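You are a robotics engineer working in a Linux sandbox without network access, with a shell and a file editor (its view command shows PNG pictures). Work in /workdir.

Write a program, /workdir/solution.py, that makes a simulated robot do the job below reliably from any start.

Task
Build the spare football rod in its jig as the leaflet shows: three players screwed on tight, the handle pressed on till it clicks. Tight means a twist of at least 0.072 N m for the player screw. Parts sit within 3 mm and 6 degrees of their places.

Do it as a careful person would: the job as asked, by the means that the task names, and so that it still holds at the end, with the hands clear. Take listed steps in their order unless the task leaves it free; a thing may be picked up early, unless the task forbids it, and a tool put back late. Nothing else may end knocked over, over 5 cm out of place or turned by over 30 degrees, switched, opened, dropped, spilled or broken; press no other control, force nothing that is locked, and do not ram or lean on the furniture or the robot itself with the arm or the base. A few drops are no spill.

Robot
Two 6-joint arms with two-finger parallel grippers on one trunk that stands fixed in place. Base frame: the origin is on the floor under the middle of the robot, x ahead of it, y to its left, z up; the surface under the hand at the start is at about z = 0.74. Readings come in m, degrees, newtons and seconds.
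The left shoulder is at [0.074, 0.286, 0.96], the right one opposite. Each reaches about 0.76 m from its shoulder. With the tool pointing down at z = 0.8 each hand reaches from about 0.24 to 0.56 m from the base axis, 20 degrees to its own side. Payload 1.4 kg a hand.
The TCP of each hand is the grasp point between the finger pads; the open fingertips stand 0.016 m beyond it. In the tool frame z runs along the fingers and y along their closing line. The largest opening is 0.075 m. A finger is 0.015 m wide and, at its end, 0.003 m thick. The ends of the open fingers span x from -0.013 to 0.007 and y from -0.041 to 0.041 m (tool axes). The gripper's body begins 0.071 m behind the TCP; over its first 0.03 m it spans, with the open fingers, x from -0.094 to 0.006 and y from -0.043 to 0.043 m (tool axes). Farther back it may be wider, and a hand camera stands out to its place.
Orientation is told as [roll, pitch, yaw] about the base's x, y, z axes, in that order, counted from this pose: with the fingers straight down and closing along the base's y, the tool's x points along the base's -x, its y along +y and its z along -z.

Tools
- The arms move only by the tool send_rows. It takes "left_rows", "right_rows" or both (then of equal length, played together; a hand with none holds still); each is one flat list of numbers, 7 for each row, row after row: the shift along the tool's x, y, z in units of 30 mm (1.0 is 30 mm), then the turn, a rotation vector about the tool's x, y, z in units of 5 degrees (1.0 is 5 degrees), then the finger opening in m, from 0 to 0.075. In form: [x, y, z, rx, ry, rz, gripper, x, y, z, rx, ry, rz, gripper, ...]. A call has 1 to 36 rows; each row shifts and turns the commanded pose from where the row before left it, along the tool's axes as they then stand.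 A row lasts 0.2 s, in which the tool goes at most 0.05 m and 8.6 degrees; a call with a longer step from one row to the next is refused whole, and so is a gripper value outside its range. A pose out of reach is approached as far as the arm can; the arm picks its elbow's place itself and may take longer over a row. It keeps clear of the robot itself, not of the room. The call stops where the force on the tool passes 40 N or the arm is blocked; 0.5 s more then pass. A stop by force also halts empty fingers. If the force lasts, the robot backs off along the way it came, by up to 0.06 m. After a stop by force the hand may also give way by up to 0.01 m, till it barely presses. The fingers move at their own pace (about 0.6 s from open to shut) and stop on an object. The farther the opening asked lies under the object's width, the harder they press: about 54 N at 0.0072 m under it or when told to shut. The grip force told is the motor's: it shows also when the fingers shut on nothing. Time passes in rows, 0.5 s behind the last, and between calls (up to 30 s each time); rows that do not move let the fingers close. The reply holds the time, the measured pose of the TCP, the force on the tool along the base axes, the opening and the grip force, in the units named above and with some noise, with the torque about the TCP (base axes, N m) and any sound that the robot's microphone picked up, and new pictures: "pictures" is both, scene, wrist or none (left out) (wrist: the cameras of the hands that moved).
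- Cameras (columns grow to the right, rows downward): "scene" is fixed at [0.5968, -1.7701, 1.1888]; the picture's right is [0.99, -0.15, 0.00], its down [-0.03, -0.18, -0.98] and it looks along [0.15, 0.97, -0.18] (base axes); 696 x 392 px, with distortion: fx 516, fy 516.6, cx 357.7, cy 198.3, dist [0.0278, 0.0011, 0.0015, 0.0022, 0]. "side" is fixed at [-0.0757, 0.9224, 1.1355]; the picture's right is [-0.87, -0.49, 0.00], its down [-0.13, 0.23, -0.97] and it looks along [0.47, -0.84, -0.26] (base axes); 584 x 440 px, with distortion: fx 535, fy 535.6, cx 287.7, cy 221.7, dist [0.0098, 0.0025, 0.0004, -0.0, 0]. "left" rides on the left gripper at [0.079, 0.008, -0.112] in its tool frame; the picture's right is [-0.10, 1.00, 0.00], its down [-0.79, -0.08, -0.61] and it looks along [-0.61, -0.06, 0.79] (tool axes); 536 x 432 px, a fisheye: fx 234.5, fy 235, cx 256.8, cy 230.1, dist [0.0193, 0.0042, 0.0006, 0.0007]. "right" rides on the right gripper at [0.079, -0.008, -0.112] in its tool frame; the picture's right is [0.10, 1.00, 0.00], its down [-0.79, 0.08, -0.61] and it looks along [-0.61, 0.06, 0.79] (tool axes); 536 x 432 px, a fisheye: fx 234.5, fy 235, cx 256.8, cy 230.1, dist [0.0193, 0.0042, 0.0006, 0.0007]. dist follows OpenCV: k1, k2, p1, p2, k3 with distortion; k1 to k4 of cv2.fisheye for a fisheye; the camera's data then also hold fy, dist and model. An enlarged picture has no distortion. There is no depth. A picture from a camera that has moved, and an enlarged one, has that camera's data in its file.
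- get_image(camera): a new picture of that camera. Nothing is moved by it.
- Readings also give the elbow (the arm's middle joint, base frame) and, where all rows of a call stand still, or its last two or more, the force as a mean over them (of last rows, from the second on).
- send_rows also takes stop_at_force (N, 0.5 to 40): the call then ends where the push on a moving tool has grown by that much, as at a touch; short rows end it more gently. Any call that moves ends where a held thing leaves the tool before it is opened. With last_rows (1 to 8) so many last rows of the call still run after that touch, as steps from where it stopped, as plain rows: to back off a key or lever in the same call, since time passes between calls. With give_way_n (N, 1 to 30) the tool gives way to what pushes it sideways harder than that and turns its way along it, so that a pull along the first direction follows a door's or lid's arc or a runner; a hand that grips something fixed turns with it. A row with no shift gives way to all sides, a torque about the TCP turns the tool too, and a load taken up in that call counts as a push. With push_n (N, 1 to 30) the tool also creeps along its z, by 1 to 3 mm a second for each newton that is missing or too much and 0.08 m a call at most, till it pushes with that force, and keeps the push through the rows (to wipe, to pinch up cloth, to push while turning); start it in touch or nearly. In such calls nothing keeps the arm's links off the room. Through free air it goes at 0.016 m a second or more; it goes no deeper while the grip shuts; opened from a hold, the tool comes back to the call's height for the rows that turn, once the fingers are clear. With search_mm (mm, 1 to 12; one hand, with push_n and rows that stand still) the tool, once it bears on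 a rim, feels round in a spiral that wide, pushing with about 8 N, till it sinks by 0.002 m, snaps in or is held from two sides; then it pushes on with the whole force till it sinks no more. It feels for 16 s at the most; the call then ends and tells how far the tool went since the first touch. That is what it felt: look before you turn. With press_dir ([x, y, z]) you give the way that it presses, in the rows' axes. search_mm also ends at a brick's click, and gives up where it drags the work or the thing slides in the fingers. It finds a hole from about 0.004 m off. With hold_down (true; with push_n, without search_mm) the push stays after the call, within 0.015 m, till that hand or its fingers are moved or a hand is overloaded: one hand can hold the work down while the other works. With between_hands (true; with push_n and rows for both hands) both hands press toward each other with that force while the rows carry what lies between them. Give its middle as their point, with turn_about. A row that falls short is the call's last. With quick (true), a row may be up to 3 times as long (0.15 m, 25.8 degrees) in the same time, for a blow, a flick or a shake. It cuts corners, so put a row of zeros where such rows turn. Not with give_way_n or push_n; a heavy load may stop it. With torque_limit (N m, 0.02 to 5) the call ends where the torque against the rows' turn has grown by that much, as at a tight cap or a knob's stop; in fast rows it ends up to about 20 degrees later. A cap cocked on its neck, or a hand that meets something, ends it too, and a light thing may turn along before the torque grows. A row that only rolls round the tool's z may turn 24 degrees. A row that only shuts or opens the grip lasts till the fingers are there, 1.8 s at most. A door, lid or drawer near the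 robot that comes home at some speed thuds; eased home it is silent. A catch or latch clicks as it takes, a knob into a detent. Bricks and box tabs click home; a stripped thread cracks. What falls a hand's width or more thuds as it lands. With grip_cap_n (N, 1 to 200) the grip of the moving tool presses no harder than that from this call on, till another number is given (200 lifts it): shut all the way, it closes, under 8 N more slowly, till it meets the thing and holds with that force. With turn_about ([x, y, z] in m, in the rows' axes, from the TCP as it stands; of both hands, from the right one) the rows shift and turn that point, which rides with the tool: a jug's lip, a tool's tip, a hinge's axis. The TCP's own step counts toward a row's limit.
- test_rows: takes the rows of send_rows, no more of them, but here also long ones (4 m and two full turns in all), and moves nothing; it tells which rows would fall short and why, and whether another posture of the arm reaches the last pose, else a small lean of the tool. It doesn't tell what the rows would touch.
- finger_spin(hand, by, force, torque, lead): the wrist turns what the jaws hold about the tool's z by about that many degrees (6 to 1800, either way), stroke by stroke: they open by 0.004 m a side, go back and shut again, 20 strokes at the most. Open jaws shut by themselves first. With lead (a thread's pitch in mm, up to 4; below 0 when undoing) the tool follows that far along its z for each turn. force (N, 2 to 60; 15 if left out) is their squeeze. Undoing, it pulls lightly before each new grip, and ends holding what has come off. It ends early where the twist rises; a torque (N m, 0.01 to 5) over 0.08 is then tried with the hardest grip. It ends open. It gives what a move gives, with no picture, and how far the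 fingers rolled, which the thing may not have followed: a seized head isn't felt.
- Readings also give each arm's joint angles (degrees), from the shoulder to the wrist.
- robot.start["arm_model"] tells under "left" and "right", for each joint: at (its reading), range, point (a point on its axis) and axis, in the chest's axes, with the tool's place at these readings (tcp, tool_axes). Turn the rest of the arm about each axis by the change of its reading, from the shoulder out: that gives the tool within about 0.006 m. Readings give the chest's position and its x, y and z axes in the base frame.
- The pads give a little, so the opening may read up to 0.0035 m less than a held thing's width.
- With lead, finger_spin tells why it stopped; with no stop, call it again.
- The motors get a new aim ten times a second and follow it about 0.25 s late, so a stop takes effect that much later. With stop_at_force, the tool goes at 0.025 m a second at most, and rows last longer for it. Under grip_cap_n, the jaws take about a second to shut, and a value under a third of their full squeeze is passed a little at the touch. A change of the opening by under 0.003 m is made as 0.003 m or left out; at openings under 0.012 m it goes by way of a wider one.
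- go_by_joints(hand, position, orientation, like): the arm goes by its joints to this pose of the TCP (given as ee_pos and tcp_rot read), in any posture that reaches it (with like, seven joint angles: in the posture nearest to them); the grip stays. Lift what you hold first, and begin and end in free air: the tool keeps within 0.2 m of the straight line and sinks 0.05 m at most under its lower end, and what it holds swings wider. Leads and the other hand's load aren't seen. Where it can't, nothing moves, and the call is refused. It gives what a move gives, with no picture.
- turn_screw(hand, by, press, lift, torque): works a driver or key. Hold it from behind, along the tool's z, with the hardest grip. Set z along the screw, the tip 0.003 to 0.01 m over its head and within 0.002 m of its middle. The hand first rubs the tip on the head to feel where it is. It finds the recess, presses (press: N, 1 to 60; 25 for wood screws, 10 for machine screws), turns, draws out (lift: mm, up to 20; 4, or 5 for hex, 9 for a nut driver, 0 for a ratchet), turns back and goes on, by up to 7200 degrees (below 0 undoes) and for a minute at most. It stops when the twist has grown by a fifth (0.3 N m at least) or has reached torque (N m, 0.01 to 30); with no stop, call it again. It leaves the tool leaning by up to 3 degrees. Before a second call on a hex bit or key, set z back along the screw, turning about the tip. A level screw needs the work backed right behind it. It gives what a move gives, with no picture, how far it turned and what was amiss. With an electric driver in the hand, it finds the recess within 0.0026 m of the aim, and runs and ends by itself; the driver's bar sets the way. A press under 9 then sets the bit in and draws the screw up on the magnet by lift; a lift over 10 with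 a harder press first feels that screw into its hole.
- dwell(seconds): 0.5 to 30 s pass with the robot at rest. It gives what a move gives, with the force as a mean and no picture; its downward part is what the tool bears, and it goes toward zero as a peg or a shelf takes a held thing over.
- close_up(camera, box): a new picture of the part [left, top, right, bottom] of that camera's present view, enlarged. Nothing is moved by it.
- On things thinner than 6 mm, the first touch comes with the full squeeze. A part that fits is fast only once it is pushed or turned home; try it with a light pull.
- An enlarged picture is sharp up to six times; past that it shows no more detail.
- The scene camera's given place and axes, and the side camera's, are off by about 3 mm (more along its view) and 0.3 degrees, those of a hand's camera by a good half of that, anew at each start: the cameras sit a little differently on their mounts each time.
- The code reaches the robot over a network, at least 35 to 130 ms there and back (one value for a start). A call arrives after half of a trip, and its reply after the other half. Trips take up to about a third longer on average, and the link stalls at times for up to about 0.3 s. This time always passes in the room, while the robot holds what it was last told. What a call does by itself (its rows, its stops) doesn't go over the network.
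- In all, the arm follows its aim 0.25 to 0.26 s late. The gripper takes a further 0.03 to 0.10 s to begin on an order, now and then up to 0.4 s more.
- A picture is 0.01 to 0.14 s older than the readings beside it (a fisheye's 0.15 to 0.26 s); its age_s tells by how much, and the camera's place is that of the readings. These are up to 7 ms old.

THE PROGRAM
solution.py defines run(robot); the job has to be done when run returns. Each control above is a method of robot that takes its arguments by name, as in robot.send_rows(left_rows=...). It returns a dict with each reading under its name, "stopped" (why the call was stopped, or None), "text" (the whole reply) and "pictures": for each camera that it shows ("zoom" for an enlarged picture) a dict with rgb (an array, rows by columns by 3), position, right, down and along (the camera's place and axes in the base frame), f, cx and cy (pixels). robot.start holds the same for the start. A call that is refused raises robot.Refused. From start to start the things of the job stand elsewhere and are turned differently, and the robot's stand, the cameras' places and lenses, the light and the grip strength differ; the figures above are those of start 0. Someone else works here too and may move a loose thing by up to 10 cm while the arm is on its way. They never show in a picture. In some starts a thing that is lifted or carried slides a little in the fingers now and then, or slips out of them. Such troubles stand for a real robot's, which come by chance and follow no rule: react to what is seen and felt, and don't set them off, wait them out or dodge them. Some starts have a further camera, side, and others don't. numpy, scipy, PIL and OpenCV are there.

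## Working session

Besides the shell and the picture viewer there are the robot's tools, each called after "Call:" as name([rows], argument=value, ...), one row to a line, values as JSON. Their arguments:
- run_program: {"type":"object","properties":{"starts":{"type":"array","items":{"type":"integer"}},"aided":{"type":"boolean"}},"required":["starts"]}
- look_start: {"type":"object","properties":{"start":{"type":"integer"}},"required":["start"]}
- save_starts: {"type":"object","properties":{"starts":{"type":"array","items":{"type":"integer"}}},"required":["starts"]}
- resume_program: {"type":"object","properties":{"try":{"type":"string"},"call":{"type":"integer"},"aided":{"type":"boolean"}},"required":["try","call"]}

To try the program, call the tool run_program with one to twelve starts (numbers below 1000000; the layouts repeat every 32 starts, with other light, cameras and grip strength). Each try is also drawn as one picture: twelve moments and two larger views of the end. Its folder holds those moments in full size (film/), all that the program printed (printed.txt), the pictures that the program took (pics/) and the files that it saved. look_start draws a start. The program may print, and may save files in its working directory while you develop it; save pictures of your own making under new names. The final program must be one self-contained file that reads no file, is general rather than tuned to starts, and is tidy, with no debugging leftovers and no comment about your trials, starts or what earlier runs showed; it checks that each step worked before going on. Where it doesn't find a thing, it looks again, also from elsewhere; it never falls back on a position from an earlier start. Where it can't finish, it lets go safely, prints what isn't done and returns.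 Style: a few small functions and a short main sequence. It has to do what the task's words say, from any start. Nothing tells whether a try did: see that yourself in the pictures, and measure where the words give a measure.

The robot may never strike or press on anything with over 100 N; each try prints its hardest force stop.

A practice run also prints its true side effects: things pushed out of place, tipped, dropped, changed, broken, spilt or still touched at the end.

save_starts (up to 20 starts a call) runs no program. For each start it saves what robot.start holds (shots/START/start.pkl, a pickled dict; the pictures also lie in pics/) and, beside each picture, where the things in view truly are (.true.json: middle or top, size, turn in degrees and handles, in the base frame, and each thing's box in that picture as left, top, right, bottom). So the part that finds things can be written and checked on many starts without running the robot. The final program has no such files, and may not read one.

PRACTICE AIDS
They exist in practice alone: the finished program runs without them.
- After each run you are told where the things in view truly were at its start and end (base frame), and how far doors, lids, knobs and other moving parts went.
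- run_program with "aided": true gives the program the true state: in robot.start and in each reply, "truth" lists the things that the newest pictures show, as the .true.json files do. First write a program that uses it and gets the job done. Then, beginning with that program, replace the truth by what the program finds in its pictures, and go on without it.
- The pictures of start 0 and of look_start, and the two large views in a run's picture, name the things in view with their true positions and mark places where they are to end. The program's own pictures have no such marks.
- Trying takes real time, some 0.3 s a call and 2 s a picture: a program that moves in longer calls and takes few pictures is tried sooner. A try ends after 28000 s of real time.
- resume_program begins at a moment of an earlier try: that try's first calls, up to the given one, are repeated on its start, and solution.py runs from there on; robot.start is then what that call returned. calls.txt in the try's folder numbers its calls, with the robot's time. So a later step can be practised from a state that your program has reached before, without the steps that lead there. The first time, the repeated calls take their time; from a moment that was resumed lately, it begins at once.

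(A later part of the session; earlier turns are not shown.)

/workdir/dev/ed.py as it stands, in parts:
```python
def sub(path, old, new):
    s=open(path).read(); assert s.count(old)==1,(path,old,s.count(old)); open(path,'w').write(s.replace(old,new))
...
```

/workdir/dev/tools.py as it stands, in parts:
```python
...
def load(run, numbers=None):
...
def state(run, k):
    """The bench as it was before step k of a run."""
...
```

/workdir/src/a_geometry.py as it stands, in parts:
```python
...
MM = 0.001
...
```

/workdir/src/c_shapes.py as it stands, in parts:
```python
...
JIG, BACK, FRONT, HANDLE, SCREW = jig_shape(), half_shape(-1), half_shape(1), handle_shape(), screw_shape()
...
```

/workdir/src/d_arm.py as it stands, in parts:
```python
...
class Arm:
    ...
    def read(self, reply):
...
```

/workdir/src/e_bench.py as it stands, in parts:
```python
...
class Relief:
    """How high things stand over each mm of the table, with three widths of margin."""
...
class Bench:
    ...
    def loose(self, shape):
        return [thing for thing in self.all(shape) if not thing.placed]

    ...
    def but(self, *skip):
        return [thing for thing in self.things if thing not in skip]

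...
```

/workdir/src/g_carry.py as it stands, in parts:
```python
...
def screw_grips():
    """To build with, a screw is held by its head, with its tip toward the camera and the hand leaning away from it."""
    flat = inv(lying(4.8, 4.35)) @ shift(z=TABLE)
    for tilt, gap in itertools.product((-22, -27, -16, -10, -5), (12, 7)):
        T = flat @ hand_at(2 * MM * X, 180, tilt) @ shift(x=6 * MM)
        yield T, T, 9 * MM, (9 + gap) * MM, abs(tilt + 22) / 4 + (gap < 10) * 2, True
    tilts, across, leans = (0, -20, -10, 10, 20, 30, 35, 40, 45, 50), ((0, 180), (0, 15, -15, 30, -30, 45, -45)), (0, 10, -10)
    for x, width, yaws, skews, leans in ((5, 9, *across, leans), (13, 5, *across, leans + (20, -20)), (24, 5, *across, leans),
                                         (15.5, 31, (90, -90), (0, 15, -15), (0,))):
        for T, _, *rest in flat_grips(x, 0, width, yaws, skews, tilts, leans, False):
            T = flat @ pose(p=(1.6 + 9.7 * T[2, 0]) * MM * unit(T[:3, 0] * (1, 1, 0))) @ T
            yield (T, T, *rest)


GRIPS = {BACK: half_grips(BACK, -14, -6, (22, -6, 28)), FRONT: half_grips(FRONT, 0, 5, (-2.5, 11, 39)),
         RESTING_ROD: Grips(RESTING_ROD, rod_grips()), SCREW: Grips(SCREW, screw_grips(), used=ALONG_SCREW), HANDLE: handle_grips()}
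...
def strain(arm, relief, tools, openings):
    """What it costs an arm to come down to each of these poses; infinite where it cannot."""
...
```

```bash
cd /workdir; cat src/h*.py src/i*.py
```

```text
# ---------------------------------------------------------------- the halves and the rod

def astray(arm, half, goal):
    """How far a half's corners lie from their places; what the camera tells along its line of sight counts for less."""
    corners = np.array([(-70, 0, 0), (10, 15, 0), (10, -15, 0)]) * MM
    off, ray = apply(half.T, corners) - apply(goal, corners), unit(apply(goal, corners) - apply(arm.tool, CAMERA))
    return np.linalg.norm(off - 0.65 * ray * (off * ray).sum(1, keepdims=True), axis=1).max()


def is_seated(arm, half, goal, tolerance):
    return astray(arm, half, goal) < tolerance and np.degrees(np.arccos(min(half.T[2, 2], 1))) < 1.7


def nest_view(y):
    return round_about((-0.02, y, BOARD), 0.06)


def seat(bench, arm, goal):
    """Sets a held half down on its place again and again, each time with a better aim, till it sinks in."""
    half, miss = arm.held, np.zeros(6)
    bench.travel(arm, arm.joints(shift(z=HOVER) @ goal @ inv(arm.hold)))
    for n in range(17):
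        view = arm.look(np.vstack([around(half), nest_view(goal[1, 3])]))
        check_hold(bench, arm, view, sliding(arm))
        bench.fix(arm, view)
        note('seen', n, mm(inv(goal) @ half.T), 'astray %.1f' % (astray(arm, half, goal) * 1000))
        if is_seated(arm, half, goal, (1.5 + 0.1 * n) * MM):
            return
        aim = goal @ twist(-miss * FLAT) @ shift(z=(10 if n == 0 else max(-4 - n, -10)) * MM)
        miss += max(0.6 / (1 + n / 2), 0.3) * (arm.peck(aim, arm.hold, 23 * MM * Z) - miss)
    raise Trouble('it did not go in')


def place_half(bench, shape, y):
    arm, goal = fetch(bench, shape, shift(y=y)[None])
    half = arm.held
    seat(bench, arm, goal)
    let_go(arm, goal)
    view = arm.look(np.vstack([around(half), nest_view(y)]))
    bench.fix(arm, view)
    found = refine(bench, view, half, doubt(2, 2))
    note('END', mm(inv(goal) @ half.T), 'astray %.1f' % (astray(arm, half, goal) * 1000))
    if not found or not is_seated(arm, half, goal, 2.2 * MM):
        raise Trouble('it does not lie in its nest')
    half.T, half.placed = goal, True


def is_under(relief, thing):
    return relief.room(relief.wide, apply(thing.T, thing.skin()) + round_about(0, 0.012)[:, None] + 0.015 * Z).min() < -0.01


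def clear_way(bench):
    """Moves the parts that lie where the rod's end will stand over them."""
    rod = Thing(ROD, ROD_HOME)
    relief = Relief([rod])
    for shape, goals in ((FRONT, shift(y=np.array(NESTS))), (SCREW, screw_goals(NESTS[2], 30)), (HANDLE, handle_goals())):
        for thing in bench.loose(shape) * 3:
            if is_under(relief, thing):
                bench.busy = thing
                move(bench, thing, goals, [rod])


def seek_rod(bench):
    """Looks where the rod lies now; if it is not in its rest where it was, the table is looked over afresh."""
    if bench.lacks(RESTING_ROD) and bench.lacks(ROD):
        survey(bench)
    for rod, side in itertools.product(bench.all(RESTING_ROD) + bench.all(ROD), (ABOVE, RIGHT, NEARSIDE)):
        if refine(bench, bench.look_at(apply(rod.T, -0.23 * X), 0.22, 0.1, side), rod, doubt((5, 7, 1), (0.2, 0.2, 1))):
            return rod
    bench.things = bench.but(*bench.all(RESTING_ROD))
    raise Trouble('the rod is not where it was')


def take_rod(bench, rod, goal):
    """Takes the rod from its rest, or from where it lies; gives the arm."""
    cost, arm, n, *_ = plan(bench, rod, goal[None])
    if np.isinf(cost):
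        raise Trouble('no grip was found for it')
    note('plan', arm, rod, n, goal, True, cost)
    take(bench, arm, rod, n)
    if rod.shape is RESTING_ROD:
        rod.shape = ROD
        bench.add(ROD_REST, rod.T)
    return arm


def lower_rod(bench, arm, goal):
    """Brings the held rod over the grooves, corrects its aim a few times and sets it down."""
    miss = np.zeros(6)
    for place in (shift(z=0.038 - arm.held.T[2, 3]) @ arm.held.T, shift(z=0.038) @ goal):
        arm.glide(place @ inv(arm.hold), step=0.008)
    for n, height in enumerate((16, 12, 12, -1)):
        hold, view = arm.hold, arm.look(nest_view(0))
        with contextlib.suppress(Trouble):
            check_hold(bench, arm, view, sliding(arm))
            bench.fix(arm, view)
        note('hold', mm(inv(hold) @ arm.hold))
        arm.hold = hold @ shift(x=(inv(hold) @ arm.hold)[0, 3])
        miss += 0.8 / (1 + n / 2) * (arm.peck(goal @ twist(-miss) @ shift(z=height * MM), arm.hold, 20 * MM * Z) - miss)
        note('peck', n, mm(inv(goal) @ arm.held.T), 'miss', (miss * 1000)[:3].round(1))


def lay_rod(bench):
    """Lays the rod in the grooves, a little short of the stop, and slides it home."""
    rod, goal = seek_rod(bench), shift(y=-6 * MM) @ ROD_HOME
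    arm = take_rod(bench, rod, goal)
    middle = apply(arm.hold, -30 * MM * X)
    arm.send([arm.aim] * 3, load=np.array([4.2 * Z, middle]))
    lower_rod(bench, arm, goal)
    for force, y in (((0, 0, -2), -6), ((0, 4, -1), -1), ((0, 10, -1), 2), ((0, 2, -1), 0.5)):
        arm.send([arm.joints(shift(y=y * MM) @ ROD_HOME @ inv(arm.hold))] * 5, load=np.array([force, middle]))
        note('push', force, mm(inv(ROD_HOME) @ rod.T))
    let_go(arm, ROD_HOME)
    found = refine(bench, bench.look_at(NESTS[1] * Y, 0.16, 0.06), rod, doubt((2, 0.3, 0.3), (4, 0.05, 0.05)))
    note('END', mm(inv(ROD_HOME) @ rod.T))
    if not found or abs(rod.T[1, 3]) > 1.2 * MM or apart(rod.T, ROD_HOME)[1] > 12:
        raise Trouble('its holes do not stand over the nests')
    rod.T, rod.placed = ROD_HOME, True


# ---------------------------------------------------------------- the screws

FACE, HEAD = 14 * MM, 2 * MM * X
STANDOUT, PITCH, SNUG, TWIST = 4.32 * MM, 0.8 * MM, 88, 0.165


def screw_goals(y, lean):
    """A screw that stands over a player's hole, turned this way and that, with its tip leaning away from the hand's camera."""
    return shift(y=y, z=FACE + 31 * MM) @ turn(Z, np.arange(120, 241, 15.0)) @ turn(Y, 90 + lean)


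def least_tilt(bench, arm, y):
    """How far a hand has to lean to reach over a player's hole."""
    relief = Relief(bench.but(arm.held))
    return next((tilt for tilt in range(6, 40, 2) if strain(arm, relief, screw_goals(y, tilt) @ ALONG_SCREW, 8 * MM).min() < 3), 40)


def slant(arm):
    """How far a held screw points off the fingers, toward the camera."""
    return np.degrees(np.arctan2(arm.hold[0, 0], arm.hold[2, 0]))


def swung(arm, angle):
    """The hold on a screw that has swung round its head by this much more."""
    pivot = pose(p=apply(arm.hold, HEAD))
    return pivot @ turn(Y, angle) @ inv(pivot) @ arm.hold


def at_edge(arm, y, tilt, angle, gap=0):
    """The tool's pose in which the held screw, at this slant, touches the board's far edge."""
    lean, hands = np.radians(angle - tilt), hand_at(np.zeros(3), 0, tilt)
    out = np.where(lean > 0, 29 * np.sin(lean), 20 * np.tan(lean)) + 2.4 + gap
    return shift(BOARD_FAR[0] + out * MM, y, BOARD + np.minimum(29 * np.cos(np.maximum(lean, 0)) - 8, 19) * MM) @ pose(p=-apply(hands, [apply(arm.hold, HEAD)])[..., 0, :]) @ hands


def swing(bench, arm, y, steep):
    """Pushes a held screw against the board's far edge, so that it swings between the pads till its slant is nearly `steep`."""
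    relief, screw = Relief(bench.but(arm.held)), arm.held
    ys, tilts = (a.ravel() for a in np.meshgrid(np.arange(-0.2, 0.26, 0.015), np.arange(20, 46, 5.0)))
    starts, ends = at_edge(arm, ys, tilts, slant(arm), 8), at_edge(arm, ys, tilts, steep)
    cost = sum(strain(arm, relief, tools, arm.width) for tools in (starts, ends)) + 10 * np.abs(ys - y) + np.abs(slant(arm) - tilts - 15) / 5
    cost += 50 * (relief.room(relief.easy, apply(starts @ arm.hold, screw.skin()) + round_about(0, 0.002)[:, None, None]).min(0) < 0)
    if cost.min() > 50:
        raise Trouble("no free place was found at the board's edge")
    start, end, miss = starts[cost.argmin()], ends[cost.argmin()], 3 * MM * X
    bench.travel(arm, arm.joints(shift(z=HOVER) @ start))
    bench.fix(arm, arm.look(round_about((-0.02, ys[cost.argmin()], BOARD), 0.12)))
    arm.glide(start, step=0.006)
    arm.grip(0, force=12)
    for _ in range(8):
        arm.glide(pose(p=-miss) @ end, step=0.004)
        head = apply(screw.T, HEAD)
        x, _, z = apply(inv(arm.tool), [BOARD_FAR[0] + 2.4 * MM, head[1], BOARD - MM]) - apply(arm.hold, HEAD)
        note('swing', ((head - apply(end @ arm.hold, HEAD)) / MM).round(1), (miss / MM).round(1), np.degrees(np.arctan2(x, z)).round(1), arm.reply[arm.hand + '_force'], arm.width, arm.reply[arm.hand + '_grip_force'])
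        if np.degrees(np.arctan2(x, z)) < steep + 8:
            break
        miss += (4 * MM, 0, 0.7 * (head - apply(end @ arm.hold, HEAD))[2])
    arm.hold = swung(arm, np.degrees(np.arctan2(x, z)) - slant(arm))
    arm.glide(shift(x=6 * MM) @ end, step=0.004)
    arm.grip(0)
    arm.rise(HOVER * Z)
    note('swung', slant(arm), place_text(arm.hold))


def player_seen(bench, arm, view, y, screw):
    """Where a player shows in the view, as against its nest. A front that has been pushed off its place has to be set again."""
    front, sure = min(bench.all(FRONT), key=lambda front: apart(front.T, shift(y=y))[0]), bench.fix(arm, view)
    T, share, _ = fit(view, FRONT, shift(y=y), doubt((1, 1 if screw.placed else 6, 0.5), (0.5, 0.5, 1)) * (1 if sure else 4), [screw])
    note('refine', view, front, T, share)
    if sure and not screw.placed and (share < 0.4 or abs(T[1, 3] - y) > 5 * MM):
        front.T, front.placed = T, False
        bench.done.discard((place_half, FRONT, y))
        raise Trouble('the player is not in its nest')
    return T @ shift(y=-y) if share > 0.4 else np.eye(4)


def depth(arm, tip):
    return FACE - (arm.tool @ tip)[2, 3]


def sink(arm, tip, y):
    """Presses a screw that stands in a front's hole on through the rod. The front is loose on the rod:
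    the screw draws it to and fro till their holes line up. Says whether it went through."""
    over = shift(y=y - (arm.tool @ tip)[1, 3], z=depth(arm, tip) - 13 * MM) @ arm.tool
    for sway in (0, 3, -3, 6, -6, 9, -9):
        arm.glide(shift(y=sway * MM) @ over, step=0.002)
        note('sway', sway, mm(shift(y=-y, z=-FACE) @ arm.tool @ tip))
        if depth(arm, tip) > 10 * MM:
            arm.glide(shift(z=-6 * MM) @ over, step=0.002)
            note('deep', mm(shift(y=-y, z=-FACE) @ arm.tool @ tip))
            break
    return depth(arm, tip) > 13 * MM


def check_screw(bench, arm, y, pivot):
    """Sees how the screw sits in the hand, in which it may have swung by some degrees; gives the view."""
    view = arm.look(np.vstack([around(Thing(FRONT, shift(y=y))), arm.held.T[:3, 3]]))
    check_hold(bench, arm, View(view.lens, view.eye), doubt((pivot / 3, 0.7, pivot / 6), (0.1, pivot, 2)))
    note('hold', '%.1f' % slant(arm), place_text(arm.hold))
    return view


def find_tip(arm, view):
    """Learns how far the held screw has swung from where its steel ends, over the player's blue."""
    angles = np.arange(-20, 20.1, 0.25)
    holds = swung(arm, angles)
    line = apply(holds, np.outer(np.arange(25.25, 34, 0.5), MM * X)) + 1.85 * MM * np.cross(Y, holds[:, None, :3, 0])
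    steel = sample(cv2.GaussianBlur(view.rgb, (0, 0), 1.5), view.project(apply(arm.tool, line))) @ STEEL
    step = steel[:, :12].mean(1) - steel[:, 12:].mean(1) - 1.2 * np.abs(angles)
    note('scan', step.argmax() / 4 - 20, step.max().round())
    if step.max() > 25:
        arm.hold = holds[step.argmax()]
        arm.carry()


def over_hole(bench, arm, y, least):
    """Brings a held screw to where its tip shows on a player's hole, 15 mm over it; gives its turn, as an index to the goals."""
    goals = screw_goals(y, max(least - slant(arm), 0))
    tools = goals @ inv(arm.hold)
    k = np.argmin(strain(arm, Relief(bench.but(arm.held)), shift(z=0.003) @ tools, arm.width) + np.abs(goals[:, 1, 2]))
    ray = apply(tools[k], CAMERA) - (0, y, FACE)
    bench.travel(arm, arm.joints(pose(p=0.015 * ray / ray[2]) @ tools[k]))
    return k


def enter(bench, arm, y, least):
    """Sets a held screw's tip down by its hole again and again, each time with a better aim, till it sinks in."""
    screw, mouth, miss, touching = arm.held, shift(y=y, z=FACE), np.zeros(6), False
    k = over_hole(bench, arm, y, least)
    for n in range(14):
        view = check_screw(bench, arm, y, 2 if n else 6)
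        find_tip(arm, view)
        if not max(least - 15, -8) < slant(arm) < 45:
            raise Trouble('it has swung in the fingers')
        off = player_seen(bench, arm, view, y, screw)
        point, eye = apply(inv(off), [apply(screw.T, 31 * MM * X), view.eye[:3, 3]])
        if touching:
            point += (point - eye) * (FACE - point[2]) / (point - eye)[2]
        goal = screw_goals(y, max(least - slant(arm), 0))[k]
        tip = pose((arm.hold @ inv(goal))[:3, :3], apply(inv(arm.tool), point))
        aim = mouth @ twist(-miss * FLAT) @ shift(*bench.rng.normal(size=2) * n * 0.06 * MM, z=(3 if n == 0 else -6) * MM)
        note('tip', ((point - mouth[:3, 3]) / MM).round(1))
        miss += max(0.6 / (1 + n / 2), 0.3) * (arm.peck(aim, tip, 16 * MM * Z) - miss)
        note('peck', n, mm(inv(mouth) @ arm.tool @ tip), 'miss', (miss * 1000)[:3].round(1))
        touching = n > 0 and depth(arm, tip) < 3 * MM
        if depth(arm, tip) > 3 * MM:
            before = slant(arm)
            if sink(arm, tip, y - (off @ mouth)[1, 3] + y):
                check_screw(bench, arm, y, 4)
                if abs(slant(arm) - before) < 12:
                    return
            arm.rise(15 * MM * Z, step=0.004)
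    raise Trouble('it did not go in')


def head_height(bench, arm, screw, y):
    """Looks at an upright screw; gives how far its head stands over the player, or None if it does not show."""
    view = arm.look(np.vstack([around(Thing(FRONT, shift(y=y))), (0, y, 0.035)]))
    off = player_seen(bench, arm, view, y, screw)
    others = [Thing(shape, off @ T) for shape, T in ((FRONT, shift(y=y)), (BACK, shift(y=y)), (ROD, ROD_HOME))]
    for higher in (0, 6, 12, -5):
        guess = off @ shift(z=higher * MM) @ screw.T
        seen, share, _ = fit(view, SCREW, guess, doubt((2, 0.15, 0.15), (0.1, 0.5, 0.5)), others)
        note('refine', view, screw, seen, share)
        if share > 0.55:
            screw.T = inv(off) @ guess @ shift(x=(inv(guess) @ seen)[0, 3])
            return screw.T[2, 3] - 4 * MM - FACE


def set_screw(bench, y):
    least = {arm: least_tilt(bench, arm, y) for arm in bench.arms}
    arm, _ = fetch(bench, SCREW, screw_goals(y, max(min(least.values()) + 2, 24)))
    screw = arm.held
    note('least', list(least.values()), arm.hand)
    swing(bench, arm, y, max(least[arm], 20))
    enter(bench, arm, y, least[arm])
    screw.placed, screw.turned = True, 0
    let_go(arm, shift(y=y, z=FACE + STANDOUT + 4 * MM) @ turn(Y, 90))
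    gap = head_height(bench, arm, screw, y)
    note('END gap', gap)
    if gap is None:
        screw.T, screw.placed = shift(y=y, z=BOARD - TABLE) @ LOOKS[SCREW][0], False
        raise Trouble('no screw stands in the hole')


def on_head(y, gap, yaw, tilt):
    """The tool's pose with its fingertips round the head of a screw that stands so far out; the lower it is, the nearer their corners."""
    return hand_at((0, y, FACE + max(gap - MM, MM)), yaw, tilt) @ shift(x=-max(min(tilt / 6, 3.5) * MM - gap, 0))


def plan_stroke(bench, y):
    """The arm, the tilt and the headings, clockwise, of a long and upright stroke round a screw."""
    relief, yaws, best = Relief(bench.things), np.arange(150, -151, -5.0), []
    for arm, tilt in itertools.product(bench.arms, range(10, 41, 5)):
        q = np.array([arm.joints(on_head(y, gap, yaws, tilt)) for gap in (3 * MM, 25 * MM)])
        fine = (relief.admits(arm, q, 20 * MM, relief.tight - 0.02) & (spare(q) > 9)).all(0)
        ends = np.flatnonzero(np.diff(np.r_[0, fine, 0])).reshape(-1, 2)
        best += [(np.log(min(b - a, 31)) - tilt / 30, arm, tilt, yaws[a + max(b - a - 31, 0) // 2:b][:31]) for a, b in ends]
    if not best:
        raise Trouble('no hand can turn it')
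    return max(best, key=lambda b: b[0])[1:]


def stroke(arm, way, hard, torque):
    """Grips a screw's head and turns it along a way. Gives the degrees that it has followed, and whether its twist reached the torque."""
    arm.grip(0 if hard else 5.5 * MM)
    start, stop = arm.tool, ''
    if not 6 * MM < arm.width < 10 * MM:
        return 0, False
    try:
        arm.follow(arm.joints(way), torque_limit=torque)
    except Trouble as trouble:
        stop = str(trouble)
        if 'torque' not in stop and 'left the tool' not in stop:
            raise
    return apart(start, arm.tool)[1] * (0.5 if 'left the tool' in stop else 1), 'torque' in stop


def tighten(bench, y):
    """Turns a screw in by its head, stroke by stroke, till it lies on the player and has twice borne the twist.
    Once it should be tight by the count of its turns, the strokes are short, so as to spare the thread."""
    screw, borne = min(bench.all(SCREW), key=lambda screw: abs(screw.T[1, 3] - y)), 0
    arm, tilt, yaws = plan_stroke(bench, y)
    bench.travel(arm, arm.joints(on_head(y, 0.025, yaws[0], tilt)))
    arm.wide, gap = 20 * MM, screw.T[2, 3] - 4 * MM - FACE
    arm.grip(arm.wide)
    for _ in range(40):
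        seen = head_height(bench, arm, screw, y)
        gap += 0 if seen is None else 0.6 * (seen - gap)
        screw.T[2, 3] = FACE + 4 * MM + gap
        due = STANDOUT / PITCH * 360 + SNUG - screw.turned
        part, torque = yaws[:max(int(due / 5), 5) + 1], float(np.clip(TWIST + 0.0006 * due, 0.1, TWIST))
        arm.land(on_head(y, gap, yaws[0], tilt), 1.2 * MM)
        turned, tight = stroke(arm, on_head(y, gap, part[1:], tilt), due < 5 * len(yaws) + SNUG or gap < 0.4 * MM, torque)
        note('STROKE', arm.hand, tilt, yaws[0], part[-1], 'gap %.2f' % (gap * 1000), seen, arm.width, arm.reply[arm.hand + '_grip_force'], torque, tight, round(screw.turned + turned), arm.heard)
        screw.turned += turned
        gap, borne = max(gap - turned / 360 * PITCH, 0), (borne + 1) * tight
        if borne >= (2 if due < turned + 30 and gap < 2 * MM else 4):
            return let_go(arm)
        arm.grip(arm.wide)
        back = yaws[np.argmin(apart(on_head(y, gap, yaws, tilt), arm.tool)[1])::-2]
        arm.follow(arm.joints(shift(z=0.012) @ on_head(y, gap, np.r_[back, yaws[0]], tilt)))
    raise Trouble('it did not get tight')


# ---------------------------------------------------------------- the handle

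HANDLE_HOME, RUN, FLEX = shift(y=-335 * MM) @ turn(Z, 90), 45 * MM, 0.55 * MM


def handle_goals():
    """The handle just before the rod's end, on one or another of its flats."""
    return HANDLE_HOME @ shift(x=-RUN - 4 * MM) @ turn(X, np.array([0, 45, -45.0]))


def sight(bench, arm):
    """Sees how the handle sits in the hand and where the rod's end is; gives the view."""
    view = arm.look(np.vstack([round_about(-0.275 * Y, 0.012), apply(arm.held.T, round_about(0.04 * X, 0.02))]))
    check_hold(bench, arm, view, doubt((2, 0.5, 1.5), (1, 2, 1)))
    arm.fix(view, [arm.held], ROD_END)
    return view


def line_up(bench, arm, goal):
    miss = np.zeros(6)
    for n in range(10):
        sight(bench, arm)
        mouth = apply(inv(goal) @ arm.held.T, 0.05 * X)
        note('line', n, mm(inv(goal) @ arm.held.T), (mouth / MM).round(1), place_text(arm.hold))
        if n > 1 and np.linalg.norm(mouth[1:]) < 0.9 * MM:
            return
        miss += max(0.7 / (1 + n / 2), 0.3) * (arm.peck(goal @ twist(-miss), arm.hold, 20 * MM * Z) - miss)


def push(arm, home, along, force):
    """Aims the held handle at a place along the rod, with a force; gives how far it has truly come."""
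    aim = arm.joints(shift(z=0.5 * MM) @ home @ shift(x=along + FLEX * force) @ inv(arm.hold))
    arm.send(np.linspace(arm.aim, aim, 5)[1:], load=np.array([force * Y, arm.hold[:3, 3]]))
    note('PUSH', force, mm(inv(home) @ arm.held.T), arm.reply[arm.hand + '_force'], arm.heard)
    return (inv(home) @ arm.held.T)[0, 3] - FLEX * force


def slide_on(arm, home):
    """Pushes the handle along the rod, harder where it sticks, till it clicks; says whether it did."""
    along, force, arm.heard = -RUN - 4 * MM, 0, ''
    while force <= (8 if along < 10 * MM - RUN else 30):
        before, along = along, push(arm, home, min(along + 3 * MM, 2 * MM), force)
        if 'snap' in arm.heard:
            break
        force = force + 2 if along - before < 1.5 * MM else max(force - 2, 2)
    push(arm, home, along, 0)
    return 'snap' in arm.heard


def press_handle(bench):
    arm, goal = fetch(bench, HANDLE, handle_goals())
    handle, home = arm.held, goal @ shift(x=RUN + 4 * MM)
    bench.travel(arm, arm.joints(shift(z=0.02) @ goal @ inv(arm.hold)))
    if shows_bore(bench, sight(bench, arm), handle, handle.T) is False:
        raise Trouble('its closed end faces the rod')
    for _ in range(4):
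        line_up(bench, arm, goal)
        if slide_on(arm, home):
            sight(bench, arm)
            note('END', mm(inv(home) @ handle.T))
            handle.placed = True
            return let_go(arm, home)
        arm.glide(goal @ inv(arm.hold), step=0.004)
    raise Trouble('it did not click')


# ---------------------------------------------------------------- the job

PLAYERS = (('left', NESTS[0]), ('right', NESTS[2]), ('middle', NESTS[1]))
STEPS = {(calibrate,): 'finding the jig', (survey,): 'finding the parts',
         **{(place_half, BACK, y): 'the %s back half' % name for name, y in PLAYERS},
         (clear_way,): 'making way for the rod', (lay_rod,): 'the rod',
         **{(place_half, FRONT, y): 'the %s front half' % name for name, y in PLAYERS},
         **{(set_screw, y): 'setting the %s screw' % name for name, y in PLAYERS},
         **{(tighten, y): 'tightening the %s screw' % name for name, y in PLAYERS},
         (press_handle,): 'the handle'}


def attempt(bench, name, step, *arguments):
    """Tries a step; says whether it worked."""
    note('step', bench, name)
    try:
        step(bench, *arguments)
    except Trouble as trouble:
        print('%s: %s' % (name, trouble))
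        note('TROUBLE', name, trouble)
        return False
    return True


def withdraw(bench):
    free_hands(bench)
    for arm in bench.arms:
        bench.park(arm)


def work(bench):
    """Goes on with the first step that is not done, till all are done or one has failed too often; gives the rest."""
    failures = collections.Counter()
    while True:
        undone = [step for step in STEPS if step not in bench.done]
        if not undone or failures[undone[0]] == 8:
            return [STEPS[step] for step in undone]
        if attempt(bench, STEPS[undone[0]], *undone[0]):
            bench.done.add(undone[0])
            continue
        failures[undone[0]] += 1
        if bench.busy:
            bench.busy.troubles += 1
        if not any(attempt(bench, 'freeing the hands', free_hands) for _ in range(4)):
            return [STEPS[step] for step in STEPS if step not in bench.done]


def run(robot):
    bench = Bench(robot)
    undone = work(bench)
    any(attempt(bench, 'taking the hands clear', withdraw) for _ in range(3))
    print('Not done: %s.' % ', '.join(undone) if undone else 'The rod is built.')
```

```bash
cd /workdir; cat dev/t_cover.py dev/t_push.py; cat dev/h.py; cat dev/tools.py; cat dev/hooks.py; ls runs | tail -30
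```

```text
exec(open('/workdir/dev/h.py').read())
import time as _t, os
N = int(sys.argv[1]); rng = np.random.default_rng(int(sys.argv[2])); PUSHING = len(sys.argv) > 3
runs = ['039_start%d' % s for s in (14, 15, 17, 19, 10, 12, 13, 18, 20, 21)]; bad = []; n = 0; costs = []
print(len(GRIPS[SCREW].poses))
for run in runs:
    b = state(run, 12); b.things = [t for t in b.things if t.shape is not SCREW or t.placed]
    rel = Relief([t for t in b.things if t.shape is not ROD] + [Thing(RESTING_ROD, b.all(ROD_REST)[0].T)]); now = Relief(b.things); k = 0
    while k < N:
        x, y, h = rng.uniform(-215, 300), rng.uniform(-560, -30), rng.uniform(0, 360)
        r = np.hypot(*(np.array([x, y]) * MM - b.arms[1].error[:2]))
        if r > 0.705 or (r > 0.66 and rng.random() < 0.5): continue
        s = Thing(SCREW, shift(x*MM, y*MM) @ turn(Z, h) @ LOOKS[SCREW][0]); pts = apply(s.T, s.skin())
        if rel.room(rel.tight, pts + 3*MM*Z).min() < 0 or rel.room(rel.tight, np.array([x*MM, y*MM, -0.04]) + 0.009 * turn(Z, np.arange(0, 360, 30))[:, :3, 0]) < 0: continue
        if is_under(Relief(b.all(ROD)), s): continue
        k += 1; n += 1; g = GRIPS[SCREW]; rl = now
        cost = min((strain(arm, rl, s.T @ g.poses, g.openings) + g.costs).min() for arm in b.arms); costs.append(cost)
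        if np.isinf(cost): bad.append((run, x, y, h, r))
print('bad', len(bad), 'of', n, np.percentile(np.minimum(costs, 99), (50, 75, 90, 95)).round(1))
for c in sorted(bad, key=lambda c: c[-1]): print('%s %4.0f %4.0f %4.0f r%.3f' % (c[0][9:], *c[1:]), end=' | ')
pickle.dump(bad, open('/tmp/bad%s.pkl' % sys.argv[2], 'wb'))
exec(open('/workdir/dev/h.py').read())
import time as _t
cases = [('039_start19', 234, -284, 87, 0), ('039_start15', 165, -79, -142, 0), ('039_start14', -101, -141, -110.5, 0), ('039_start17', 64.5, -41, 75, 0), ('039_start15', 187, -63, -142, 0)] + pickle.load(open('/tmp/bad1.pkl', 'rb'))
for run, x, y, h, r in cases[int(sys.argv[1])::2]:
    b = state(run, 12); b.things = [t for t in b.things if t.shape is not SCREW or t.placed]
    s = b.add(SCREW, shift(x*MM, y*MM) @ turn(Z, h) @ LOOKS[SCREW][0]); text = ''; t0 = _t.time(); g = GRIPS[SCREW]
    for _ in range(5):
        rl = Relief(b.but(s)); cost = min((strain(arm, rl, s.T @ g.poses, g.openings) + g.costs).min() for arm in b.arms)
        if np.isfinite(cost): break
        try: a, start, way = plan_push(b, s)
        except Trouble: text += ' NO PUSH'; break
        s.T = pose(p=0.7 * PUSH * way) @ s.T; text += ' %s %s %.0f;' % (a.hand[0], Rotation.from_matrix((start @ inv(pose(DOWN)))[:3, :3]).as_euler('yxz', degrees=True).round(), np.degrees(np.arctan2(way[1], way[0])))
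    print(run[9:], '%4.0f %4.0f %4.0f r%.2f' % (x, y, h, r), 'cost %.1f' % cost, '%.0fs' % (_t.time() - t0), text, flush=True)
exec(open('/tmp/core.py').read()); exec(open('/workdir/dev/tools.py').read())
import pickle, glob, sys
from PIL import Image
np.set_printoptions(precision=3, suppress=True, linewidth=200)
def draw(view, items, scale=1, text=''):
    im = cv2.resize(view.lens['rgb'], None, fx=scale, fy=scale, interpolation=cv2.INTER_CUBIC)
    im[cv2.resize(view.free, im.shape[1::-1], interpolation=cv2.INTER_NEAREST) == 0, 2] //= 2
    for it in items:
        P, uv, n, tone = outline(view, *it)
        for u, t in zip(uv, tone):
            cv2.circle(im, tuple(int(x) for x in ((u + 0.5) * scale - 0.5) * 16), 12, (255, 0, 0) if t.any() else (0, 255, 0), -1, cv2.LINE_AA, 4)
    cv2.putText(im, text, (5, 18), 0, 0.55, (255, 255, 0), 2)
    return im
def sheet(ims, out, cols=2, scale=1):
    if scale != 1: ims = [cv2.resize(i, None, fx=scale, fy=scale, interpolation=cv2.INTER_AREA) for i in ims]
    h = max(i.shape[0] for i in ims); w = max(i.shape[1] for i in ims)
    M = np.zeros((h * ((len(ims) + cols - 1) // cols), w * cols, 3), np.uint8)
    for k, i in enumerate(ims): M[k // cols * h:k // cols * h + i.shape[0], k % cols * w:k % cols * w + i.shape[1]] = i
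    Image.fromarray(M).save(out)
def mm(T):
    d = untwist(T); return np.r_[d[:3] * 1000, np.degrees(d[3:])].round(1)
COL = [(200,0,0),(0,150,0),(0,0,220),(200,140,0),(160,0,160),(0,160,160),(0,0,0)]
def plot(series, title='', size=(430, 300), xs=None):
    im = np.full((size[1], size[0], 3), 255, np.uint8)
    lo = min(np.nanmin(s) for s in series); hi = max(np.nanmax(s) for s in series) + 1e-9
    xs = xs if xs is not None else [np.arange(len(s)) for s in series]
    x0 = min(np.min(x) for x in xs); x1 = max(np.max(x) for x in xs) + 1e-9
    f = lambda x, y: np.c_[40 + (np.asarray(x) - x0) / (x1 - x0) * (size[0] - 50), size[1] - 15 - (np.asarray(y) - lo) / (hi - lo) * (size[1] - 35)].astype(np.int32)
    for v in np.linspace(lo, hi, 6):
        p = f([x0, x1], [v, v]); cv2.line(im, tuple(map(int, p[0])), tuple(map(int, p[1])), (220,) * 3); cv2.putText(im, '%.2f' % v, (0, int(p[0, 1])), 0, 0.35, (0, 0, 0))
    for k, (x, s) in enumerate(zip(xs, series)):
        cv2.polylines(im, [f(x, s)], False, COL[k % 7], 1, cv2.LINE_AA)
    cv2.putText(im, title + '  x:%.1f..%.1f' % (x0, x1), (60, 12), 0, 0.45, (0, 0, 0)); return im
def load(run, numbers=None):
    out = pickle.load(open(f'/workdir/runs/{run}/log.pkl', 'rb'))
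    pics = sorted((p for p in glob.glob(f'/workdir/runs/{run}/pics/*.png') if '/000_' not in p), key=lambda p: int(p.split('/')[-1].split('_')[0]))
    if out and 'pic' in out[-1] and 0 < len(pics) - out[-1]['pic'] - 1 < 3 and len(open(f'/workdir/runs/{run}/notes.txt').readline().split('STEP 0')) == 1: pics = pics[len(pics) - out[-1]['pic'] - 1:]
    for k, r in enumerate(out):
        if numbers is not None and k not in numbers: continue
        if 'pic' in r:
            r['lens']['rgb'] = np.array(Image.open(pics[r['pic']]).convert('RGB'))
            v = View(r['lens'], r['eye']); v.free = cv2.imdecode(r['free'], 0)
        else:
            v = View(r['lens'], r['eye']); v.free = np.unpackbits(r['free'])[:v.free.size].reshape(v.free.shape)
        r['view'] = v
    return out
def bundle(make, par, free, obs, rounds=4):
    """obs: [view, T, others]"""
    for it in range(rounds):
        shape = make(par); H = np.zeros((len(free),) * 2); g = np.zeros(len(free)); ss = nn = 0
        shapes = [make({**par, k: par[k] + 1e-6}) for k in free]
        for o in obs:
            o[1], share, _ = fit(o[0], shape, o[1], doubt(3, 3), o[2], rough=False)
            if share < 0.35: continue
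            P, uv, n, tone = outline(o[0], shape, o[1], o[2])
            off, st = peaks(o[0], uv, n, tone, 5)
            w = st * np.exp(-0.5 * (off / (2.5 if it < rounds / 2 else 1.2)) ** 2); w /= w.sum(1, keepdims=True) + .15
            r = (w * off).sum(1) / (w.sum(1) + 1e-9); w = w.sum(1)
            Jp = np.einsum('ni,nij->nj', n, motion(o[0], o[1], P, uv))
            us = [outline(o[0], s, o[1], o[2])[1] for s in shapes]
            if any(len(u) != len(uv) for u in us): print('skip'); continue
            Js = np.stack([((u - uv) * n).sum(1) / 1e-6 for u in us], 1)
            A = Jp.T * w @ Jp + np.eye(6); B = Jp.T * w @ Js
            H += Js.T * w @ Js - B.T @ np.linalg.solve(A, B)
            g += Js.T * w @ r - B.T @ np.linalg.solve(A, Jp.T * w @ r)
            ss += (w * r * r).sum(); nn += w.sum()
        d = np.linalg.solve(H + np.eye(len(free)) * 3, g)
        for k, v in zip(free, d): par[k] += float(np.clip(v, -1, 1))
    print('rms %.2f' % np.sqrt(ss / nn), {k: round(par[k], 2) for k in free})
def truths(L):
    """name -> list of (xy in jig frame, yaw)"""
    th = {}
    for r in L:
        for t in (r.get('truth') or []):
            if 'size' in t: th[(t['name'], tuple(t['centre']))] = t
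    o = np.array([t['centre'] for t in th.values() if t['name'] == 'screw block'][0][:2]) + (.061, .33)
    out = {}
    for t in th.values(): out.setdefault(t['name'], []).append((np.array(t['centre'][:2]) - o, t['yaw']))
    return out
def note(*a): pass
SHAPES = dict(jig=JIG, back=BACK, front=FRONT, handle=HANDLE, rod=ROD, rrod=RESTING_ROD, screw=SCREW, sblock=SCREW_BLOCK, tblock=TOOL_BLOCK, driver=SCREWDRIVER, rest=ROD_REST, leaflet=LEAFLET, end=ROD_END)
def show(run, numbers, out='/tmp/a.png', cols=3, scale=1, bare=False):
    L = load(run, numbers); ims = []
    for k in numbers:
        r = L[k]; last = {}
        for tag, name, eye, T0, T, share in r['items']: last[name] = (SHAPES[name], r['eye'] @ inv(eye) @ T, share)
        ims.append(draw(r['view'], [] if bare else [x[:2] for x in last.values()], 1, 'v%d ' % k + ' '.join('%s %.2f' % (n, x[2]) for n, x in last.items())))
    sheet(ims, out, cols, scale)
class _R: pass
def offline(n):
    rb = _R(); rb.start = pickle.load(open(f'/workdir/shots/{n}/start.pkl', 'rb')); b = Bench(rb)
    things, errors = pickle.load(open(f'/workdir/dev/lay{n}.pkl', 'rb'))
    b.things = [Thing(SHAPES[k], T) for k, T in things]
    for a, e in zip(b.arms, errors): a.error = e
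    return b
def state(run, k):
    """The bench as it was before step k of a run."""
    s = pickle.loads(pickle.load(open(f'/workdir/runs/{run}/states.pkl', 'rb'))[k])
    bench = Bench.__new__(Bench); bench.unseen = bench.busy = None; bench.arms = []; bench.things = []; bench.sides = s['sides']; bench.rng = np.random.default_rng(0); bench.surveys = 1; bench.doubtful = []
    shapes = dict(SHAPES, unseen=UNSEEN)
    for n, T, placed in s['things']:
        bench.add(shapes[n], T).placed = placed
        if n == 'unseen': bench.unseen = bench.things[-1]
    bench.jig = bench.things[0]
    for d in s['arms']:
        a = Arm.__new__(Arm); a.__dict__.update(d); a.held = None; bench.arms.append(a)
    return bench
def fake(bench):
    def follow(self, way, *a, **k): self.q = self.aim = np.atleast_2d(way)[-1]; print('  move', self.hand, len(way), self.q.round())
    Arm.follow = follow; Arm.look = lambda self, *a: None; Bench.fix = lambda *a: None
def timeline(run, names=None, tol=0.0015):
    """Prints when the truth of a thing changes (jig frame, mm)."""
    L = pickle.load(open(f'/workdir/runs/{run}/log.pkl', 'rb')); seen = []; o = None
    for r in L:
        for t in r.get('truth') or []:
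            if t['name'] == 'screw block' and o is None: o = np.array(t['centre'][:2]) + (.06, .33)
    for k, r in enumerate(L):
        for t in r.get('truth') or []:
            if 'centre' not in t or (names and not any(n in t['name'] for n in names)): continue
            c = np.r_[np.array(t['centre'][:2]) - o, t['centre'][2] - 0.784]
            if not any(n == t['name'] and np.abs(c - p).max() < tol for n, p in seen):
                seen.append((t['name'], c)); print('v%d [%d]' % (k, r['n']), t['name'], (c * 1000).round(0), t.get('yaw'), {a: b for a, b in t.items() if a not in ('name', 'centre', 'yaw', 'size', 'box', 'top', 'boxes')} or '')
def survey_views(run):
    """The views of a run's first survey, with the eyes that the jig fixes gave; and the truths."""
    L0 = pickle.load(open(f'/workdir/runs/{run}/log.pkl', 'rb')); n1 = pickle.loads(pickle.load(open(f'/workdir/runs/{run}/states.pkl', 'rb'))[1])['n']
    ks = [k for k, r in enumerate(L0) if r['n'] > n1][:14]; L = load(run, ks)
    for k in ks:
        for tag, name, eye, T0, T, share in L[k]['items']:
            if tag == 'fix' and share >= .55: L[k]['view'].eye = inv(T) @ eye
    return [L[k]['view'] for k in ks], truths(L0[:ks[-1]])


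# ---- dev hooks
import pickle, warnings, traceback; warnings.simplefilter("ignore")
np.set_printoptions(precision=2, suppress=True, linewidth=200)
LOG, MOVES, CTX, STATES = [], [], {}, {}
def mm(T):
    d = untwist(T); return np.r_[d[:3] * 1000, np.degrees(d[3:])].round(1)
def dump():
    pickle.dump(LOG, open('log.pkl', 'wb')); pickle.dump(MOVES, open('moves.pkl', 'wb')); pickle.dump(STATES, open('states.pkl', 'wb'))
_send = Arm.send
def send_logged(self, aims, *a, **k):
    q0, aim0 = self.q, self.aim
    try:
        return _send(self, aims, *a, **k)
    finally:
        MOVES.append(dict(n=CTX['robot'].n, hand=self.hand, q0=q0, aim0=aim0, aims=np.atleast_2d(aims), q=self.q, aim=self.aim, force=self.reply[self.hand + '_force'], torque=self.reply[self.hand + '_torque'], told=self.told, tool=self.tool, width=self.width, clock=self.reply['clock']))
Arm.send = send_logged
class Spy:
    def __init__(self, robot):
        self._r, self.start, self.Refused, self.truth, self.n, self.pics = robot, robot.start, robot.Refused, robot.start.get('truth'), 0, 0
    def __getattr__(self, name):
        def call(**k):
            self.n += 1
            r = getattr(self._r, name)(**k)
            self.pics += len(r.get('pictures') or ())
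            if r.get('truth'): self.truth = r['truth']
            if r.get('heard'): say('HEARD', r['heard'])
            if r.get('stopped') and 'torque' not in r['stopped']: say('STOPPED', r['stopped'])
            return r
        return call
NAMES = {JIG: 'jig', BACK: 'back', FRONT: 'front', HANDLE: 'handle', ROD: 'rod', RESTING_ROD: 'rrod', SCREW: 'screw', SCREW_BLOCK: 'sblock', TOOL_BLOCK: 'tblock', SCREWDRIVER: 'driver', ROD_REST: 'rest', LEAFLET: 'leaflet', UNSEEN: 'unseen', ROD_END: 'end'}
NOTES = open('notes.txt', 'w')
def say(*a):
    print('[%d]' % CTX['robot'].n, *a, file=NOTES, flush=True)
def place_text(T):
    return '(%.1f %.1f %.1f | %.1f %.1f %.1f)' % (*(T[:3, 3] * 1000), *Rotation.from_matrix(T[:3, :3]).as_euler('xyz', degrees=True))
def note(tag, *a):
    if tag in ('fix', 'refine', 'near'):
        view, thing, T, share = a
        if not hasattr(view, 'number'): view.number = len(LOG) - 1
        LOG[view.number]['items'].append((tag, NAMES.get(thing.shape, 'jig'), view.eye, thing.T, T, share))
        say('v%d' % view.number, tag, NAMES.get(thing.shape), '%.2f' % share, place_text(T), 'moved', mm(inv(thing.T) @ T))
    elif tag == 'plan':
        arm, thing, n, place, direct, cost = a; g = GRIPS[thing.shape]
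        say('PLAN %.1f' % cost, arm.hand, NAMES[thing.shape], place_text(thing.T), 'grip', place_text(g.poses[n] @ inv(pose(DOWN))), round(g.openings[n], 4), 'to', place_text(place), direct)
    elif tag == 'grip':
        arm, thing, grip = a
        say('grip off', mm(inv(thing.T @ grip) @ arm.tool), 'q', arm.q.round(0))
    elif tag == 'step':
        bench, name = a; names = list(STEPS.values())
        if name in names:
            k = names.index(name); again = sum(1 for key in STATES if key % 100 == k)
            say('STEP', k + 100 * again, name, 'clock', bench.arms[0].reply['clock'], bench.arms[1].reply['clock']); save_state(bench, k + 100 * again); dump()
            if k == 2 and not again:
                for t in bench.things: say('  ', NAMES[t.shape], place_text(t.T))
            if k == CTX.get('until'): raise SystemExit
    else:
        say(tag, *a)
_look = Arm.look
def look_logged(self, *a, **k):
    view = _look(self, *a, **k); view.number = len(LOG)
    LOG.append(dict(lens={k: v for k, v in view.lens.items() if k != 'rgb'}, pic=self.robot.pics - 1, eye=view.eye, free=cv2.imencode('.png', view.free)[1], items=[], truth=self.robot.truth, n=self.robot.n, tool=self.tool, hand=self.hand, width=self.width, q=self.q))
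    return view
Arm.look = look_logged
def save_state(bench, k):
    arms = []
    for a in bench.arms:
        d = {k: v for k, v in a.__dict__.items() if k not in ('robot', 'reply', 'held')}; d['lens'] = {k: v for k, v in a.lens.items() if k != 'rgb'}
        d['held'] = bench.things.index(a.held) if a.held else None; arms.append(d)
    STATES[k] = pickle.dumps(dict(things=[(NAMES[t.shape], t.T, t.placed) for t in bench.things], arms=arms, n=CTX['robot'].n, k=k, sides=bench.sides, done=[list(STEPS).index(s) for s in bench.done], more=[(t.troubles, t.shunned) for t in bench.things]))
def restore(robot, state):
    s = pickle.loads(state); shapes = {v: k for k, v in NAMES.items()}
    bench = Bench.__new__(Bench); bench.unseen = bench.busy = None; bench.arms = []; bench.things = []; bench.sides = s['sides']; bench.rng = np.random.default_rng(0); bench.surveys = 1; bench.doubtful = []
    for n, T, placed in s['things']:
        bench.add(shapes[n], T).placed = placed; bench.things[-1].turned = 0
        if n == 'unseen': bench.unseen = bench.things[-1]
    bench.jig = bench.things[0]; bench.done = {list(STEPS)[k] for k in s.get('done', range(s['k']))}
    for t, m in zip(bench.things, s.get('more', ())): t.troubles, t.shunned = m
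    for d in s['arms']:
        a = Arm.__new__(Arm); a.__dict__.update(d); a.robot = robot; a.reply = robot.start; a.lens = dict(a.lens, rgb=np.zeros((432, 536, 3))); bench.arms.append(a)
        a.held = None if a.held is None else bench.things[a.held]
    return bench, s
_run = run
def run(robot):
    robot = CTX['robot'] = Spy(robot)
    try:
        if 'STATE' in globals():
            bench, s = restore(robot, STATE); robot.n = s['n']
            if 'experiment' in globals():
                return experiment(bench)
            undone = work(bench)
            attempt(bench, 'taking the hands clear', withdraw); print('undone', undone[:1])
        else:
            _run(robot)
    except SystemExit:
        pass
    except Exception:
        say(traceback.format_exc()); print(traceback.format_exc()[-600:])
    finally:
        dump()
036_start1
036_start3
036_start4
037_start4
038_start10
038_start11
038_start2
038_start32
038_start33
038_start35
038_start36
038_start5
038_start6
038_start7
038_start8
038_start9
039_start10
039_start12
039_start13
039_start14
039_start15
039_start16
039_start17
039_start18
039_start19
039_start20
039_start21
039_start6
040_start21
041_start19
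```

```bash
cd /workdir; python3 - <<'E'
exec(open('/workdir/dev/ed.py').read())
sub('src/g_carry.py', """            yield (T, T, *rest)
""", """            if rest[1] * abs(T[2, 1]) < 6.5 * MM:
                yield (T, T, *rest)
""")
E
cat dev/ed.py; ./build.sh dev/hooks.py
cat > dev/t_awk.py <<'E'
exec(open('/workdir/dev/h.py').read())
import os
print(len(GRIPS[SCREW].poses))
for run in sorted(os.listdir('/workdir/runs')):
    if run[:3] not in ('038', '039'): continue
    S = pickle.load(open(f'/workdir/runs/{run}/states.pkl', 'rb')); text = ''
    for k, shape, name in ((2, BACK, 'B'), (7, FRONT, 'F'), (10, SCREW, 'S'), (16, HANDLE, 'H')):
        if k not in S: continue
        b = state(run, k); text += ' ' + name
        for t in b.loose(shape):
            g = GRIPS[shape]; rl = Relief(b.but(t))
            c = np.sort(np.concatenate([strain(arm, rl, t.T @ g.poses, g.openings) + g.costs for arm in b.arms]))
            text += ' %.0f/%.0f' % (min(c[0], 99), min(c[4], 99))
    print(run, text, flush=True)
E
python3 dev/t_awk.py
```

```text
def sub(path, old, new):
    s=open(path).read(); assert s.count(old)==1,(path,old,s.count(old)); open(path,'w').write(s.replace(old,new))
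def between_(path, a, b, new):
    s=open(path).read(); i=s.index(a); j=s.index(b,i); open(path,'w').write(s[:i]+new+s[j:])
2280
038_start10  B 0/2 0/2 0/1 F 0/0 0/2 2/3 S 3/5 2/3 10/16 H 10/14
038_start11  B 0/0 2/4 0/0 F 0/2 0/0 0/2 S 2/3 0/2 6/8 H 0/2
038_start2  B 0/1 0/0 0/2 F 0/1 0/0 0/2 S 2/3 4/6 4/6 H 0/1
038_start32  B 0/2 0/1 0/0 F 0/1 4/8 0/2 S 2/3 2/3 0/2 H 3/4
038_start33  B 0/2 0/2 0/1 F 2/4 0/0 0/0 S 0/2 6/8 11/13 H 0/0
038_start35  B 0/1 2/3 3/4 F 0/0 1/2 0/2 S 2/3 2/3 0/2 H 2/2
038_start36  B 0/1 0/2 0/0 F 0/2 0/0 2/4 S 8/10 11/16 10/13 H 0/0
038_start5  B 0/0 0/2 0/2 F 0/2 0/0 8/10 S 2/4 2/3 2/2 H 0/0
038_start6  B 0/2 0/0 0/0 F 0/1 0/2 0/2 S 2/4 0/2 12/15 H 0/6
038_start7  B 0/2 2/2 6/23 F 0/1 0/1 0/2 S 2/3 0/2 13/18 H 99/99
038_start8  B 0/2 0/0 2/4 F 0/0 0/2 0/0 S 0/2 4/7 0/2 H 0/1
038_start9  B 2/4 0/2 0/1 F 0/0 0/0 0/0 S 4/5 2/3 11/13 H 0/0
039_start10  B 0/1 0/2 0/1 F 0/0 0/2 2/3 S 3/5 2/3 14/17 H 10/14
039_start12  B 0/1 0/2 0/2 F 0/0 2/2 0/2 S 2/3 2/3 2/3 H 0/0
039_start13  B 0/1 0/2 0/2 F 0/0 0/0 0/0 S 0/2 3/5 2/3 H 0/0
039_start14  B 0/0 0/0 0/0 F 0/0 0/0 0/0 S 0/2 15/18 7/9
039_start15  B 0/0 0/0 2/2 F 0/2 0/0 2/2 S 0/2 0/2
039_start16  B 0/2 0/0 3/4
039_start17  B 0/0 0/2 0/2 F 0/2 0/0 0/1 S 2/4 2/4 7/13
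039_start18  B 0/2 0/2 0/2 F 2/2 0/2 0/0 S 2/2 2/3 0/2 H 0/0
039_start19  B 0/2 0/0 0/2 F 0/0 0/0 2/2 S 0/2 2/2 99/99
039_start20  B 0/0 0/0 0/2 F 0/0 0/2 0/2 S 2/4 14/18 15/17 H 0/0
039_start21  B 0/2 0/1 0/2 F 0/0 0/0 0/2 S 5/8 2/3 2/3 H 2/2
039_start6  B 0/2 0/0 0/0 F 0/1 0/2 0/2 S 2/4 0/2 12/14 H 4/6
```

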